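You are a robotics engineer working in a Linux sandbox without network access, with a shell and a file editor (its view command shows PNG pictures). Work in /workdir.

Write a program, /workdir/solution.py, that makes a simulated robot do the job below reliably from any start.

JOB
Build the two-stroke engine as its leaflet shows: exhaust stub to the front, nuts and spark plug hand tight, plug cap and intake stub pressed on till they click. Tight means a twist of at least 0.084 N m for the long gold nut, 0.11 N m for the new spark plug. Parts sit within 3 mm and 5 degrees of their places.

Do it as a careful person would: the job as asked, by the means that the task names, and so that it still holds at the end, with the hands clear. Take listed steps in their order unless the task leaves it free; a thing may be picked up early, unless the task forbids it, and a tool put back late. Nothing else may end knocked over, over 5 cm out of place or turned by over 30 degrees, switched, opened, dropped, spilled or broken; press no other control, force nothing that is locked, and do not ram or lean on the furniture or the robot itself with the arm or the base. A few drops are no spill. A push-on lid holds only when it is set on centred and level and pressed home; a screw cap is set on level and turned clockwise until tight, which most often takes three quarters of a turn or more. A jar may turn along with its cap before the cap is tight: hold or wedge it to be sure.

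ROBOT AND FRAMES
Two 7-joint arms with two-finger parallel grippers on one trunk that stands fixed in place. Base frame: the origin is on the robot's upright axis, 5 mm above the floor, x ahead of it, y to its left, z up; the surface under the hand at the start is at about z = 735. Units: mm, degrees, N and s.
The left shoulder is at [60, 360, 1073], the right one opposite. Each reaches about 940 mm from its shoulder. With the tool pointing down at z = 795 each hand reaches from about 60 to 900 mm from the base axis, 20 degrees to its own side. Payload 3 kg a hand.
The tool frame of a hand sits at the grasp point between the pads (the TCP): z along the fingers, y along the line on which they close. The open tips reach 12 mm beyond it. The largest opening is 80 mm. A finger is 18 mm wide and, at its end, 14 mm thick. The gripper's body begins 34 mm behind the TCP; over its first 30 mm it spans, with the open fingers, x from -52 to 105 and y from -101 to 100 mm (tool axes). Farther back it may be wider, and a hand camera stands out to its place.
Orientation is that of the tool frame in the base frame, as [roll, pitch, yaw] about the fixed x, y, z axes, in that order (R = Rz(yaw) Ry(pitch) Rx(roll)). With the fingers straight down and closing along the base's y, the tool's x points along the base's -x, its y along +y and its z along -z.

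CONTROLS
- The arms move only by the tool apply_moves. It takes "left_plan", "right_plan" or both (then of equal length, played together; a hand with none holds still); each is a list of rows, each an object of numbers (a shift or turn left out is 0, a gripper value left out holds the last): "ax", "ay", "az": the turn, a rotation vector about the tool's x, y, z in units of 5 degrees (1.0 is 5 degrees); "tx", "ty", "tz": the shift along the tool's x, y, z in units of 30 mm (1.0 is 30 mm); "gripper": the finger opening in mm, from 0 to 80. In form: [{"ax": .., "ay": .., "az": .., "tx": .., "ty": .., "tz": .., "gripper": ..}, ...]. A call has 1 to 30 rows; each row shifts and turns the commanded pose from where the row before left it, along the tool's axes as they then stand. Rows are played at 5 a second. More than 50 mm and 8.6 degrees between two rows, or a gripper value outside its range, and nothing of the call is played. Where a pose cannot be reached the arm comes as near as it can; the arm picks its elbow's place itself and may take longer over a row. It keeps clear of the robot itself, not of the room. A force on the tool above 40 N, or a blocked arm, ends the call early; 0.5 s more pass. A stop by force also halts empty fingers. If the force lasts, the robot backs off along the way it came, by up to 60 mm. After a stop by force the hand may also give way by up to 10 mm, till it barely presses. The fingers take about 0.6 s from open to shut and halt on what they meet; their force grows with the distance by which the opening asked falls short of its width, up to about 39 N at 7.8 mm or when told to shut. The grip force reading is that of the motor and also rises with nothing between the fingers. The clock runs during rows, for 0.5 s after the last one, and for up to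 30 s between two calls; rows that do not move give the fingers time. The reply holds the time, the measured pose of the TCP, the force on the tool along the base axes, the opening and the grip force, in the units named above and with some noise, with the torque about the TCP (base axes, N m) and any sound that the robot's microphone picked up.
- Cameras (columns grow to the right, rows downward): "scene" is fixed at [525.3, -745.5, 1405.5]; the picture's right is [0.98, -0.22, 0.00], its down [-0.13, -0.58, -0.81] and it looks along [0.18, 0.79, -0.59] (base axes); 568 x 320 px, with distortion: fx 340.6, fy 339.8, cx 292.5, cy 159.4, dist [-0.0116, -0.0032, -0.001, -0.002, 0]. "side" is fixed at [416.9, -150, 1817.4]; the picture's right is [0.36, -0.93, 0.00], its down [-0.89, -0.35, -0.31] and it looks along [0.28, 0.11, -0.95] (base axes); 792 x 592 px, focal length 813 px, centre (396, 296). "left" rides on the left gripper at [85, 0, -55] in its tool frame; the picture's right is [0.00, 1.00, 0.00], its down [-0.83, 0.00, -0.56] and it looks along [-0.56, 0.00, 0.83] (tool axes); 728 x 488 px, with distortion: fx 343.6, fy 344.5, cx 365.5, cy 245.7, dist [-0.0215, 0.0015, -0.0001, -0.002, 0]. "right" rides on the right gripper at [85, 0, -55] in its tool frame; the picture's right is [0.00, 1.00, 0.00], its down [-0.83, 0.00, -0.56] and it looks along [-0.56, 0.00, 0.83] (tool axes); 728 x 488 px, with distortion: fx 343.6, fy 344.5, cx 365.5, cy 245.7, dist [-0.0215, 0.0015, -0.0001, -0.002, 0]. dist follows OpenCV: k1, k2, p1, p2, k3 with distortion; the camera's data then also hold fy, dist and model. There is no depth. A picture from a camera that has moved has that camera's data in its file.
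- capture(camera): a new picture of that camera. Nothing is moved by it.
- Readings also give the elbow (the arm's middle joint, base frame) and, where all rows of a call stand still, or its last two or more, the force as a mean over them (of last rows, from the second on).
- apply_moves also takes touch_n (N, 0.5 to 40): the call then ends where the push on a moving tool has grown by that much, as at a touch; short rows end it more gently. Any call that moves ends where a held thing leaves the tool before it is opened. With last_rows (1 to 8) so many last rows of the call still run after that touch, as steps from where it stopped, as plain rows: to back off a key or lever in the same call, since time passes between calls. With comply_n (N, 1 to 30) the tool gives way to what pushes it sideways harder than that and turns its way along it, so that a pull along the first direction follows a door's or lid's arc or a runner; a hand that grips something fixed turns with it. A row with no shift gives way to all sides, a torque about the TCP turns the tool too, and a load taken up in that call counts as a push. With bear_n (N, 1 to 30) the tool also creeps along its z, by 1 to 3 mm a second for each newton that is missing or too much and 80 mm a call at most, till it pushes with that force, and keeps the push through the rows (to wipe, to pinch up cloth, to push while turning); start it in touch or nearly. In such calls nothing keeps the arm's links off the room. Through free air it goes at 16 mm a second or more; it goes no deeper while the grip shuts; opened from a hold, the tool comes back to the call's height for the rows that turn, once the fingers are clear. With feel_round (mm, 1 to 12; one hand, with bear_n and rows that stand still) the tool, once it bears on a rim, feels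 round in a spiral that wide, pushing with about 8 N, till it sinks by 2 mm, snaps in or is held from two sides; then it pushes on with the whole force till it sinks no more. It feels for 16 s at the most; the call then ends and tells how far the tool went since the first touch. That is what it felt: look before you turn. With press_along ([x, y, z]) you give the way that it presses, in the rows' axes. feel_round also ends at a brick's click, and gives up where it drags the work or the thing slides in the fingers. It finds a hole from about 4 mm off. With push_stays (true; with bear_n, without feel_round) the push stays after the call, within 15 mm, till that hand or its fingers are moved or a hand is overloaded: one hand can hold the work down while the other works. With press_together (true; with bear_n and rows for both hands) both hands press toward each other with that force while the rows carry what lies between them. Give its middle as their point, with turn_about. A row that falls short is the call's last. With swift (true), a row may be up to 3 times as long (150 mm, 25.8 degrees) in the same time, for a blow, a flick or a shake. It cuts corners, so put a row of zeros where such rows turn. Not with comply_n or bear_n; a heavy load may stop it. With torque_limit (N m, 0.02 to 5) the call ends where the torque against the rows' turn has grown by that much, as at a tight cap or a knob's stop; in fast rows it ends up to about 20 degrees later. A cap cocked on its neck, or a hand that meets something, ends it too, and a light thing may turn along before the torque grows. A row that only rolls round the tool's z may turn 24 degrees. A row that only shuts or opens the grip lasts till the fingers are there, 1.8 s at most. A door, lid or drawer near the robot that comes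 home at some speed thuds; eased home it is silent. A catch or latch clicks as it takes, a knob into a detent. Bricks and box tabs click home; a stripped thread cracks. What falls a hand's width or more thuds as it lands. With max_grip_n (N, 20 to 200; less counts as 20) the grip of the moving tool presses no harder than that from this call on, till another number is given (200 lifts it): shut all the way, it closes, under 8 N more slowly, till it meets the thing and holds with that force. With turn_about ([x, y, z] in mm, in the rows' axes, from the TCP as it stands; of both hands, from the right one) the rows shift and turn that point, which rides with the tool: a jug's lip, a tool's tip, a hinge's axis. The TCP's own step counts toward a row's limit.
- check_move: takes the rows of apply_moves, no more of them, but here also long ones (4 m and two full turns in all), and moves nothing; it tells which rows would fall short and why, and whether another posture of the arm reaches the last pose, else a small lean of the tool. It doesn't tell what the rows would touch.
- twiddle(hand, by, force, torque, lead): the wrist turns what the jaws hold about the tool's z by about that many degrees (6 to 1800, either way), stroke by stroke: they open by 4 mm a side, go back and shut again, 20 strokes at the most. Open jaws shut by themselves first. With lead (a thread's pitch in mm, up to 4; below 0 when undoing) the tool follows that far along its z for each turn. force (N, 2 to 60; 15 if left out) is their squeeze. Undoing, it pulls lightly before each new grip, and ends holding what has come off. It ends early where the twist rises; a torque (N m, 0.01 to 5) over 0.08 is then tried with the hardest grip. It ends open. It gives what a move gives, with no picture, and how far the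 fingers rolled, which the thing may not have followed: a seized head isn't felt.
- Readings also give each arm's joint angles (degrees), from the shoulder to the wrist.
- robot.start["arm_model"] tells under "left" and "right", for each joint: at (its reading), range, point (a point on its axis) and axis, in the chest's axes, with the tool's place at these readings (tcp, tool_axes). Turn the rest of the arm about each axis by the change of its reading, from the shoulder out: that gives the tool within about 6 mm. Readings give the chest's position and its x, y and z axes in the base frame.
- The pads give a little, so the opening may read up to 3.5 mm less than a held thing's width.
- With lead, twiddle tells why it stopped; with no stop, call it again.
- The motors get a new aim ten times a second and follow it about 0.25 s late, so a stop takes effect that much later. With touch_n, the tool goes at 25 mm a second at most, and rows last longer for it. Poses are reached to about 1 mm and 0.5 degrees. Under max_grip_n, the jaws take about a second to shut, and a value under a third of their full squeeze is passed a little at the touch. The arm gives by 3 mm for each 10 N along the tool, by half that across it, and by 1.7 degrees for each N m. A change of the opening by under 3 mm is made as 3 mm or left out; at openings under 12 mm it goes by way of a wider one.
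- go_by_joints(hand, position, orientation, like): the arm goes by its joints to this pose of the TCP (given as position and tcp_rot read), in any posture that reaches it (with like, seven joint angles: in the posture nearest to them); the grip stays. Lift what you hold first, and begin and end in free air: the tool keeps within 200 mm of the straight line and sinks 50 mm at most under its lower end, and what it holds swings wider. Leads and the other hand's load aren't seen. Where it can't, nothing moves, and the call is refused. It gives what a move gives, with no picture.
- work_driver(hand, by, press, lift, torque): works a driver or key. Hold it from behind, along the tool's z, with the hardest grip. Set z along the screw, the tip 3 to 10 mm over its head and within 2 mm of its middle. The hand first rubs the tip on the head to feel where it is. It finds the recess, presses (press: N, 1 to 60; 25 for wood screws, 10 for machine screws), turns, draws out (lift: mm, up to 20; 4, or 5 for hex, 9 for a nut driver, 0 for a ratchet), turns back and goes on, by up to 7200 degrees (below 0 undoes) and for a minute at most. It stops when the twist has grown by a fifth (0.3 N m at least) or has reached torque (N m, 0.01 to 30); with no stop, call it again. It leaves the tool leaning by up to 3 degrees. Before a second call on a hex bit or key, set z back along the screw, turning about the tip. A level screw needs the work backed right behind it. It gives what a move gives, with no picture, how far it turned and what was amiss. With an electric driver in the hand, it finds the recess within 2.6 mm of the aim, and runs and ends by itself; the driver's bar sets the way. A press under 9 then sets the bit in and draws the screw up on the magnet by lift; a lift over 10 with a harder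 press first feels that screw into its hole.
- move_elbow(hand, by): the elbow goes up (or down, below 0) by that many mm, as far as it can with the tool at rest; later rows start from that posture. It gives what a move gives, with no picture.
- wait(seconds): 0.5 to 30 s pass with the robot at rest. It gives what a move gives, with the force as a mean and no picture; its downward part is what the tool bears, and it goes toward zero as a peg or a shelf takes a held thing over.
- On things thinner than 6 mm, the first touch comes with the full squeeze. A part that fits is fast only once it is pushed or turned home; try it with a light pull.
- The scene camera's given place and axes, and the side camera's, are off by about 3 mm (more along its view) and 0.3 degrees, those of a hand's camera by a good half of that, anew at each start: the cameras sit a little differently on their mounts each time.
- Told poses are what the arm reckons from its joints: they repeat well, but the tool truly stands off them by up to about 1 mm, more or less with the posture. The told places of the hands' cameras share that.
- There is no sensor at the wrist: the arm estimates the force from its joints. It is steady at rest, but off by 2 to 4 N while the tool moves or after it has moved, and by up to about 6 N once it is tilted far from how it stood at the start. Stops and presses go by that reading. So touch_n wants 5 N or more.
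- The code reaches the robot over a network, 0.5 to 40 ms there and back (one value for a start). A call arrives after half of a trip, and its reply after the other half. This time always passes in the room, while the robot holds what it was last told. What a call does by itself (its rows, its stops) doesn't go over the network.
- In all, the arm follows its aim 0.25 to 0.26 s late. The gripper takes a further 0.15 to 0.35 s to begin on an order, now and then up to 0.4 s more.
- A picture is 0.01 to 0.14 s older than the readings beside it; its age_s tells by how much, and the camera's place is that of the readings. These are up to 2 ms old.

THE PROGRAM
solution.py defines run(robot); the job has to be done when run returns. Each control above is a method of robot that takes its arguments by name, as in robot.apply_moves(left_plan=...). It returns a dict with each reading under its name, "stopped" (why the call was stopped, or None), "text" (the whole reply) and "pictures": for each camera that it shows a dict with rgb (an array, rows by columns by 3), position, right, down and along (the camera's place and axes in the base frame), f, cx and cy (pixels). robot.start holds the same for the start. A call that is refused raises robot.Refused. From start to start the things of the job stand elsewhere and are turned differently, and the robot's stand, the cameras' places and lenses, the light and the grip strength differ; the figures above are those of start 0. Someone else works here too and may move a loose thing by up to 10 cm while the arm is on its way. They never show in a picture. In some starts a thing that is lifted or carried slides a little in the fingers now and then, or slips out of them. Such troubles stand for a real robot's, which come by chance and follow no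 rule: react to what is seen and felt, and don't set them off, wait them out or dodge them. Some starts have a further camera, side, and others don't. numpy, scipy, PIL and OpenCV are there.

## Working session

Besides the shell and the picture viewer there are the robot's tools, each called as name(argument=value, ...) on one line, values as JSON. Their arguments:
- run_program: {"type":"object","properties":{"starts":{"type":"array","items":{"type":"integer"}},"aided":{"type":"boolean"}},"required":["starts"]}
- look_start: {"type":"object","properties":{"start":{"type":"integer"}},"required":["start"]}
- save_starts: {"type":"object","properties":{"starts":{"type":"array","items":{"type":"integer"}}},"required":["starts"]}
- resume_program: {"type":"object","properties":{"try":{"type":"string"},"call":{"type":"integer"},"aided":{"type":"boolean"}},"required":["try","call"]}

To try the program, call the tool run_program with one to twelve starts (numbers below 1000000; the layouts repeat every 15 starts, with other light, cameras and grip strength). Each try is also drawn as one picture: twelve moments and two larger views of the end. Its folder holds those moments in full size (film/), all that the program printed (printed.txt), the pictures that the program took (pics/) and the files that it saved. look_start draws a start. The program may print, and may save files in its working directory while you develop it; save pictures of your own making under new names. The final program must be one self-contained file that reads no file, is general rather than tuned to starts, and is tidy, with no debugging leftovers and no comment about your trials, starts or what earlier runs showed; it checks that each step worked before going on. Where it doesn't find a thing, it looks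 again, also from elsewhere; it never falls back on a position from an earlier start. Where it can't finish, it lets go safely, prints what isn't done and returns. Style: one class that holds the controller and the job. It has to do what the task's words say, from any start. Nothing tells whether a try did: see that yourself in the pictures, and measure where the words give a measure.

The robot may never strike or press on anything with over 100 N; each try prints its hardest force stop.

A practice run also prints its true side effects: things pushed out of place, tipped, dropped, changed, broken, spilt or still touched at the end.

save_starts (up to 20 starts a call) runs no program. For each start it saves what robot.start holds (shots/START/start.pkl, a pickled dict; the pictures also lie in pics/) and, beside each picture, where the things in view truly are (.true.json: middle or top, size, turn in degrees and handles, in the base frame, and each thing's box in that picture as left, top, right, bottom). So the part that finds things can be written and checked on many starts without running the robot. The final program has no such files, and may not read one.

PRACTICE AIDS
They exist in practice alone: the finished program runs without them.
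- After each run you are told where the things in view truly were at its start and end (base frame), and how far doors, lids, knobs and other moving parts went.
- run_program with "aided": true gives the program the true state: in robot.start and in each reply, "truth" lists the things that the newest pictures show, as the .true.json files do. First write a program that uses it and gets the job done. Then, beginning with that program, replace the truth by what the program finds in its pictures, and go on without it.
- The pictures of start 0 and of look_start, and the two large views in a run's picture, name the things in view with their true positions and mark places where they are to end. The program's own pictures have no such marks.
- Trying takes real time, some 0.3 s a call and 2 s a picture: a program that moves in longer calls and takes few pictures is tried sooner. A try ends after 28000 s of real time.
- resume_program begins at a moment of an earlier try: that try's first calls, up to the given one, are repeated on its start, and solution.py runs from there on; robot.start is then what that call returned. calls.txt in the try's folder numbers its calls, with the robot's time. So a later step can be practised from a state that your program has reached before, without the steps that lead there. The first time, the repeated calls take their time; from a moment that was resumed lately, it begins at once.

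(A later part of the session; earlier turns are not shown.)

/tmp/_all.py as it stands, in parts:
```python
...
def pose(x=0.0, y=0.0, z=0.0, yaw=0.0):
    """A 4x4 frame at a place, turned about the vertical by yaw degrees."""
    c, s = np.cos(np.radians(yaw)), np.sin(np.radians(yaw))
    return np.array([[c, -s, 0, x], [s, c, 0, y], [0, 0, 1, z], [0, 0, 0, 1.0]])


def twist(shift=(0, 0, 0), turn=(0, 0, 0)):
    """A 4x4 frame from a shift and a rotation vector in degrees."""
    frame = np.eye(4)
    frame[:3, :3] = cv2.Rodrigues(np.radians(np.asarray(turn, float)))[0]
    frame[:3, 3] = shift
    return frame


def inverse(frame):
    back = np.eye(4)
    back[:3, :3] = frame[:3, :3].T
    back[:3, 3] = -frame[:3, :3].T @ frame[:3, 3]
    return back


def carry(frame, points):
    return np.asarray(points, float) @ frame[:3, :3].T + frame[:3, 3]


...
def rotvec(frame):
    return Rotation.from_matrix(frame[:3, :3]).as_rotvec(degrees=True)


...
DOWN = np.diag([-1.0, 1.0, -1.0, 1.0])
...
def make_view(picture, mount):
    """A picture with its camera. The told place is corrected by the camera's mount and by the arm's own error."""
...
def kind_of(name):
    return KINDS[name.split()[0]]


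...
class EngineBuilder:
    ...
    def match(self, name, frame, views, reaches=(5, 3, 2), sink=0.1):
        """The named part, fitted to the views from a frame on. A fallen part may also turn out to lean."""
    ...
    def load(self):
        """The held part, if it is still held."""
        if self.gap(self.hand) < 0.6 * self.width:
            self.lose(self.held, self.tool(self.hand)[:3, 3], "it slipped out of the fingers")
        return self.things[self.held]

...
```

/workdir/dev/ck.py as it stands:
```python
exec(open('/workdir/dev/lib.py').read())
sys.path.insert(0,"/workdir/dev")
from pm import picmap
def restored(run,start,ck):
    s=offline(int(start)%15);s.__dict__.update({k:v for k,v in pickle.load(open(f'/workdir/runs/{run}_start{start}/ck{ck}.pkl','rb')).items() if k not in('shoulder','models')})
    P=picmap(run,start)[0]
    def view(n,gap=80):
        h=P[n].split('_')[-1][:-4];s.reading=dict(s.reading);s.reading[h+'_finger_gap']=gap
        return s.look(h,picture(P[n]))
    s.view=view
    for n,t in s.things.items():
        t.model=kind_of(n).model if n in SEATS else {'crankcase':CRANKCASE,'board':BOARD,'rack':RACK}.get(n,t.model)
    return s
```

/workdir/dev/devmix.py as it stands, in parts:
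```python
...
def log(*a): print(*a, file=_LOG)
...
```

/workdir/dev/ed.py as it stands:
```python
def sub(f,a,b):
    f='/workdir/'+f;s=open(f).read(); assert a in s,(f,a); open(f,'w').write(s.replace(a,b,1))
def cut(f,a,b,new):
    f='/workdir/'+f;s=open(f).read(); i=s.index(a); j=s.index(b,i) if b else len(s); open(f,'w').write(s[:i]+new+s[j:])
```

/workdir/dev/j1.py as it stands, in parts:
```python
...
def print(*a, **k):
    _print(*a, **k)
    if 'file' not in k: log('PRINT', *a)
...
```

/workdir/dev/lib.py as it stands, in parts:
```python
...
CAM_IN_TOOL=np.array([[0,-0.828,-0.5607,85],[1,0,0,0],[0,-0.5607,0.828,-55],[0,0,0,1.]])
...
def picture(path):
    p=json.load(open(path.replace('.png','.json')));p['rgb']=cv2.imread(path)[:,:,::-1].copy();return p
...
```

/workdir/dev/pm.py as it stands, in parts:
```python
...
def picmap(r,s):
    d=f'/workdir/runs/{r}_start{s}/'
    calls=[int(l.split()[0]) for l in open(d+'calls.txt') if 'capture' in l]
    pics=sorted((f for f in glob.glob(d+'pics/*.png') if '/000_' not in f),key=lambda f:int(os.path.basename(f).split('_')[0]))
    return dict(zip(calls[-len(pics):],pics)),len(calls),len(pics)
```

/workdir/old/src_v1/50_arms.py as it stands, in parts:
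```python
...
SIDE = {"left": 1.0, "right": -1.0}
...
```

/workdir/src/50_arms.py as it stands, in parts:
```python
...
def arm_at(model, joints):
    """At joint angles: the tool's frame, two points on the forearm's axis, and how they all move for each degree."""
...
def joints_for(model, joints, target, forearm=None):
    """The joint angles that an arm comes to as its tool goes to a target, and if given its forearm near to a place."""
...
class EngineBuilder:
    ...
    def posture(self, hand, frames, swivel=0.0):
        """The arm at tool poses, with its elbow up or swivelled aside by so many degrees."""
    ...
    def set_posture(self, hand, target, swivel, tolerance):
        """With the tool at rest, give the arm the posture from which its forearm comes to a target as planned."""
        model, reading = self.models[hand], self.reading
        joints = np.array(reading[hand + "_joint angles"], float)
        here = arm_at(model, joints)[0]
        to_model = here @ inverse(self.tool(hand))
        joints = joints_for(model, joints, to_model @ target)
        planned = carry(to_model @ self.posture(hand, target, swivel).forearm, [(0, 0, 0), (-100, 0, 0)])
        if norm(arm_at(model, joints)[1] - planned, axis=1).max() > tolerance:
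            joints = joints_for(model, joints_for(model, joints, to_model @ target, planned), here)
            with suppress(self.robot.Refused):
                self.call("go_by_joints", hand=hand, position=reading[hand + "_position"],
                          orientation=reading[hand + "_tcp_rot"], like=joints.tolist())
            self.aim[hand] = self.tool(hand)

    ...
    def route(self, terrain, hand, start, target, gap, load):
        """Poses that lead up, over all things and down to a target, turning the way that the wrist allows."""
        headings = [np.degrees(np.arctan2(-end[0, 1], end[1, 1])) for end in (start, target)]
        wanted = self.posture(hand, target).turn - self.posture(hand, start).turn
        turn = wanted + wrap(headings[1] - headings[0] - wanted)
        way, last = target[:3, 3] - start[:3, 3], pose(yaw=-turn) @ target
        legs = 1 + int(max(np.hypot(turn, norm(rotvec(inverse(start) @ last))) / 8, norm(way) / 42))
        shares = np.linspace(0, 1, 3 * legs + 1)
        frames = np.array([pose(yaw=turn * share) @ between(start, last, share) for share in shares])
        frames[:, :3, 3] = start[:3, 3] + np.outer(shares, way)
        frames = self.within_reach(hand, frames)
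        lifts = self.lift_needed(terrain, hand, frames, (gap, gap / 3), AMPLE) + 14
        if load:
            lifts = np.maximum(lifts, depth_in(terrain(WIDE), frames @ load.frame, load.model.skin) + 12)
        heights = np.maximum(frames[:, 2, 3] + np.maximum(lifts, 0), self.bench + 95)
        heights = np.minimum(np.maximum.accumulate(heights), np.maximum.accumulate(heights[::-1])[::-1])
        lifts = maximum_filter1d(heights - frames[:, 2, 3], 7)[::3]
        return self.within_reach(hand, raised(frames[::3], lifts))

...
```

View /workdir/view/a.png

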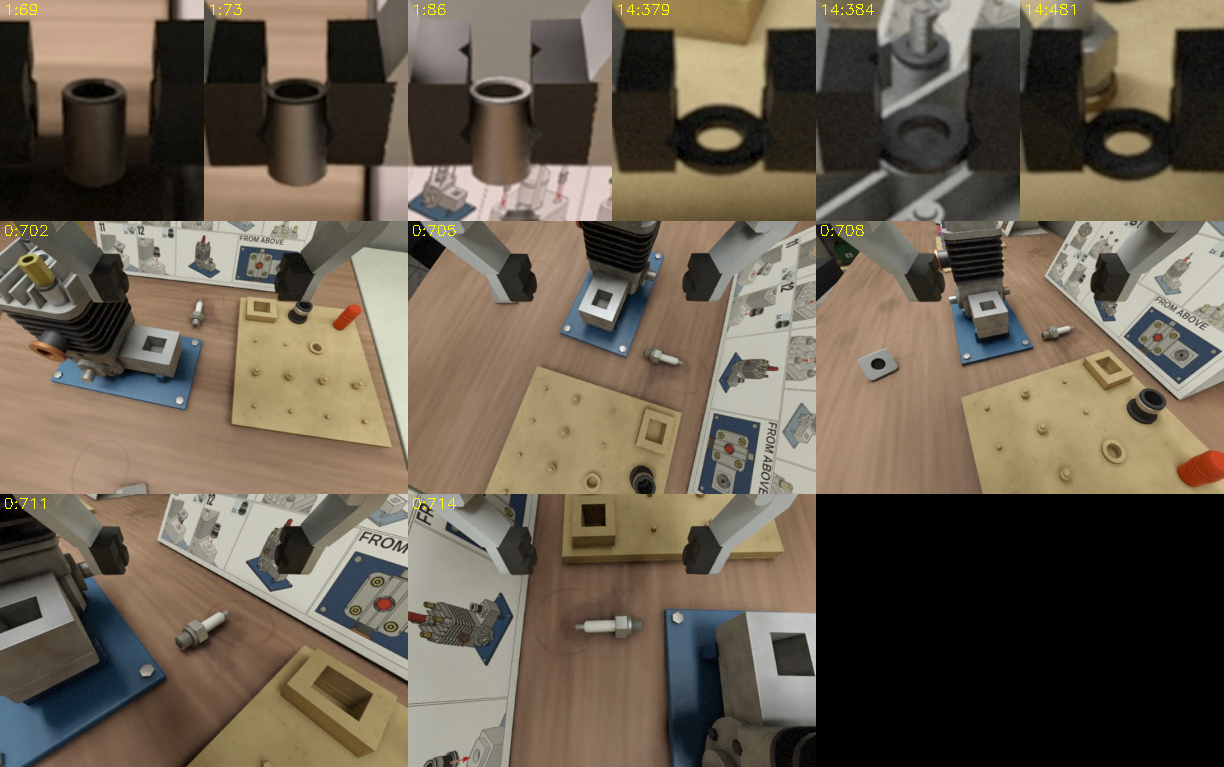

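```bash
cd /workdir
cat > /tmp/e.py <<'EOF'
import sys; sys.path.insert(0,'/workdir/dev')
from ed import *
sub('src/50_arms.py','''        wanted = self.posture(hand, target).turn - self.posture(hand, start).turn
''','''        wanted = self.posture(hand, target).turn - SIDE[hand] * (self.reading[hand + "_joint angles"][6] + 45)
''')
sub('src/50_arms.py','''        if norm(arm_at(model, joints)[1] - planned, axis=1).max() > tolerance:
            joints = joints_for(model, joints_for(model, joints, to_model @ target, planned), here)
''','''        if norm(arm_at(model, joints)[1] - planned, axis=1).max() < tolerance:
            return
        joints = joints_for(model, joints_for(model, joints, to_model @ target, planned), here)
        if np.abs(joints - np.clip(joints, *np.sort(model["range"]).T)).max() < 5:
''')
EOF
python3 /tmp/e.py; cd dev; cat > holds.py <<'EOF'
# builds /tmp/holds.pkl: grasps with prior frame and the hold pictures
exec(open('/workdir/dev/ck.py').read())
num=lambda t:[float(x) for x in re.findall(r'-?\d+\.?\d*',t)]
G=[]
for d in sorted(glob.glob('/workdir/runs/02[3-9]_start*')+glob.glob('/workdir/runs/03*_start*')):
    run,st=re.findall(r'(\d+)_start(\d+)',d)[0]
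    cks=sorted(glob.glob(d+'/ck*.pkl'))
    if not cks or not os.path.exists(d+'/log.txt') or 'survey' not in open(d+'/log.txt').read(): continue
    mounts=pickle.load(open(cks[0],'rb'))['mounts'];P=picmap(run,st)[0];g=None
    for l in open(d+'/log.txt'):
        if m:=re.match(r'PLAN (.*) (left|right) ',l): name,hand=m[1],m[2];cr='CRAMPED' in l;g=None
        elif l.startswith(' at'): at=num(l);g='new'
        elif l.startswith(' hold') and g:
            v=num(l);k=int(v[0]);f=DOWN@twist(v[1:4],v[4:7])
            if g=='new':
                prior=f
                if 'LOOSE' in l:
                    if cr or at[4]>5: g=None;continue
                    tool=make_view(picture(P[max(c for c in P if c<k)]),None).told@inverse(CAM_IN_TOOL)
                    prior=inverse(tool)@pose(*at[:4]);prior[1,3]-=0 if name=='barrel' else carry(prior,kind_of(name).model.middle)[1]
                g=Record(id=f'{run}:{st}',name=name,hand=hand,prior=prior,mount=mounts[hand],checks=[]);G.append(g)
            g.checks.append(Record(call=k,path=P[k],gap=v[-1],old=f,loose='LOOSE' in l,score=v[7]))
pickle.dump(G,open('/tmp/holds.pkl','wb'));print(len(G),sum(len(g.checks) for g in G))
for g in G:
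    f=g.prior
    for c in g.checks:
        if c.loose and c.score>0.74:
            d=c.old@inverse(f);print(g.id,c.call,g.name,(carry(d,(0,0,7))-(0,0,7)).round(1),rotvec(d).round(0),c.score)
        f=c.old
EOF
export OMP_NUM_THREADS=1; python3 holds.py; grep -h "turn err" ../runs/028*/log.txt | sed 's/.*turn err//' | tr '\n' ' '; python3 -c "
import pickle;print(pickle.load(open('/workdir/shots/0/start.pkl','rb'))['arm_model']['left']['range'])"
```

```text
154 473
023:4 75 dowel 1 [-2.6  0.3  1.9] [-0. -2. -0.] 0.84
023:5 214 head [-0.5 -0.4 -0.3] [ 0. -0.  0.] 0.93
023:8 94 dowel 2 [-2.2  0.   2.6] [-0.  4.  0.] 0.78
026:8 78 dowel 1 [-2.3  0.2  1.7] [-1.  1. -0.] 0.79
027:2 159 dowel 2 [-3.6 -0.1  5.8] [ 0.  7. -0.] 0.95
027:2 206 green [-0.9 -0.  -0.3] [ 0. -0. -2.] 0.82
027:8 113 dowel 2 [-3.1 -0.1  1.9] [0. 0. 0.] 0.75
028:0 100 dowel 1 [-0.2  0.8 -1.8] [11.  0. -2.] 0.78
028:0 324 head [-0.1  0.   6.9] [ 0. -0. -0.] 0.87
028:0 477 nut 1 [ 0.8 -0.   2.1] [ 0.  1. -0.] 0.91
028:11 132 dowel 1 [-5.   0.3  7.8] [-1.  3. -0.] 0.77
028:11 631 nut 1 [-2.4  0.   5.6] [-0. -2.  0.] 0.86
028:14 80 dowel 1 [-3.5 -0.2  1.9] [ 0. -2. -0.] 0.8
028:14 205 green [-1.1 -0.3  0.5] [ 0. -0. -0.] 0.83
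028:14 301 copper [ 0.2 -0.1  0.1] [-0. -0. -0.] 0.85
028:14 545 nut 1 [0.6 0.  0.8] [-0. -0.  0.] 0.93
028:3 114 dowel 1 [-2.8 -0.2  2.5] [0. 0. 0.] 0.75
028:3 303 copper [ 0.4 -0.6 -2.1] [ 2. -3. -5.] 0.86
028:3 444 washer 4 [-1.2 -0.2 -1.6] [ 0.  3. -0.] 0.77
028:7 72 dowel 1 [-0.2 -0.1 -0.2] [ 0. -0. -0.] 0.77
028:7 125 dowel 2 [-2.8  0.2  2.1] [-0. -1. -0.] 0.86
028:7 168 green [-0.9 -0.2 -0.1] [-1. -0. -1.] 0.83
028:7 202 barrel [-1.5  1.  -0.6] [-0.  0. -1.] 0.8
028:7 677 reed [ 2.8  4.4 -4.9] [-1. -2. -1.] 0.79
028:7 682 reed [-0.3 -0.7  5.5] [ 1. -8.  1.] 0.75
028:9 71 dowel 1 [-4.1  0.3  1.5] [-0. -0.  0.] 0.79
028:9 117 dowel 2 [-2.7  0.1  2.5] [-0.  1.  0.] 0.76
 -0.4  -0.9  0.2  5.3  -1.3  -1.5  0.3  -0.3  10.2  0.1  -0.9  1.2  1.9  -0.7  0.6  -1.7  -0.3  -2.8  15.3  1.1  0.4  0.2  -0.8  0.3 [[-164.0, 164.0], [-99.0, 99.0], [-164.0, 164.0], [6.0, 174.0], [-164.0, 164.0], [-33.0, 179.0], [-209.0, 119.0]]
```

```bash
cd /workdir && wc -l src/*.py && ls dev runs | head -120
```

```text
   25 src/00_head.py
  262 src/10_geometry.py
   96 src/20_parts.py
  250 src/30_vision.py
  120 src/40_kinds.py
  257 src/50_arms.py
  169 src/55_survey.py
  156 src/60_plan.py
  199 src/70_handle.py
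  170 src/80_job.py
 1704 total
dev:
cam.py
ck.py
crop.py
devmix.py
e1.py
e2.py
e3.py
ed.py
engines.pkl
holds.py
j1.py
lg.sh
lib.py
m1.py
m2.py
m3.py
mk.sh
mont.py
opt.py
p2.py
p3.py
pm.py
r.py
s1.py
summ.py
world0.pkl
world1.pkl
world10.pkl
world11.pkl
world12.pkl
world13.pkl
world14.pkl
world2.pkl
world3.pkl
world4.pkl
world5.pkl
world6.pkl
world7.pkl
world8.pkl
world9.pkl
x1.py
x2.py
xbase.py
z.py

runs:
002_start0
003_start0
005_start0
006_start0
007_start0
008_start0
009_start0
010_start0
011_start0
012_start0
013_start0
013_start1
013_start10
013_start11
013_start2
013_start3
013_start4
013_start5
013_start6
013_start7
013_start8
013_start9
014_start12
014_start13
014_start14
016_start13
016_start14
016_start4
016_start6
016_start8
016_start9
017_start0
017_start1
017_start10
017_start11
017_start14
017_start2
017_start3
017_start5
018_start10
019_start3
020_start0
021_start2
021_start4
021_start5
022_start5
023_start4
023_start5
023_start8
024_start4
025_start4
026_start2
026_start8
027_start2
027_start8
028_start0
028_start1
028_start11
028_start12
028_start14
028_start3
028_start7
028_start9
```

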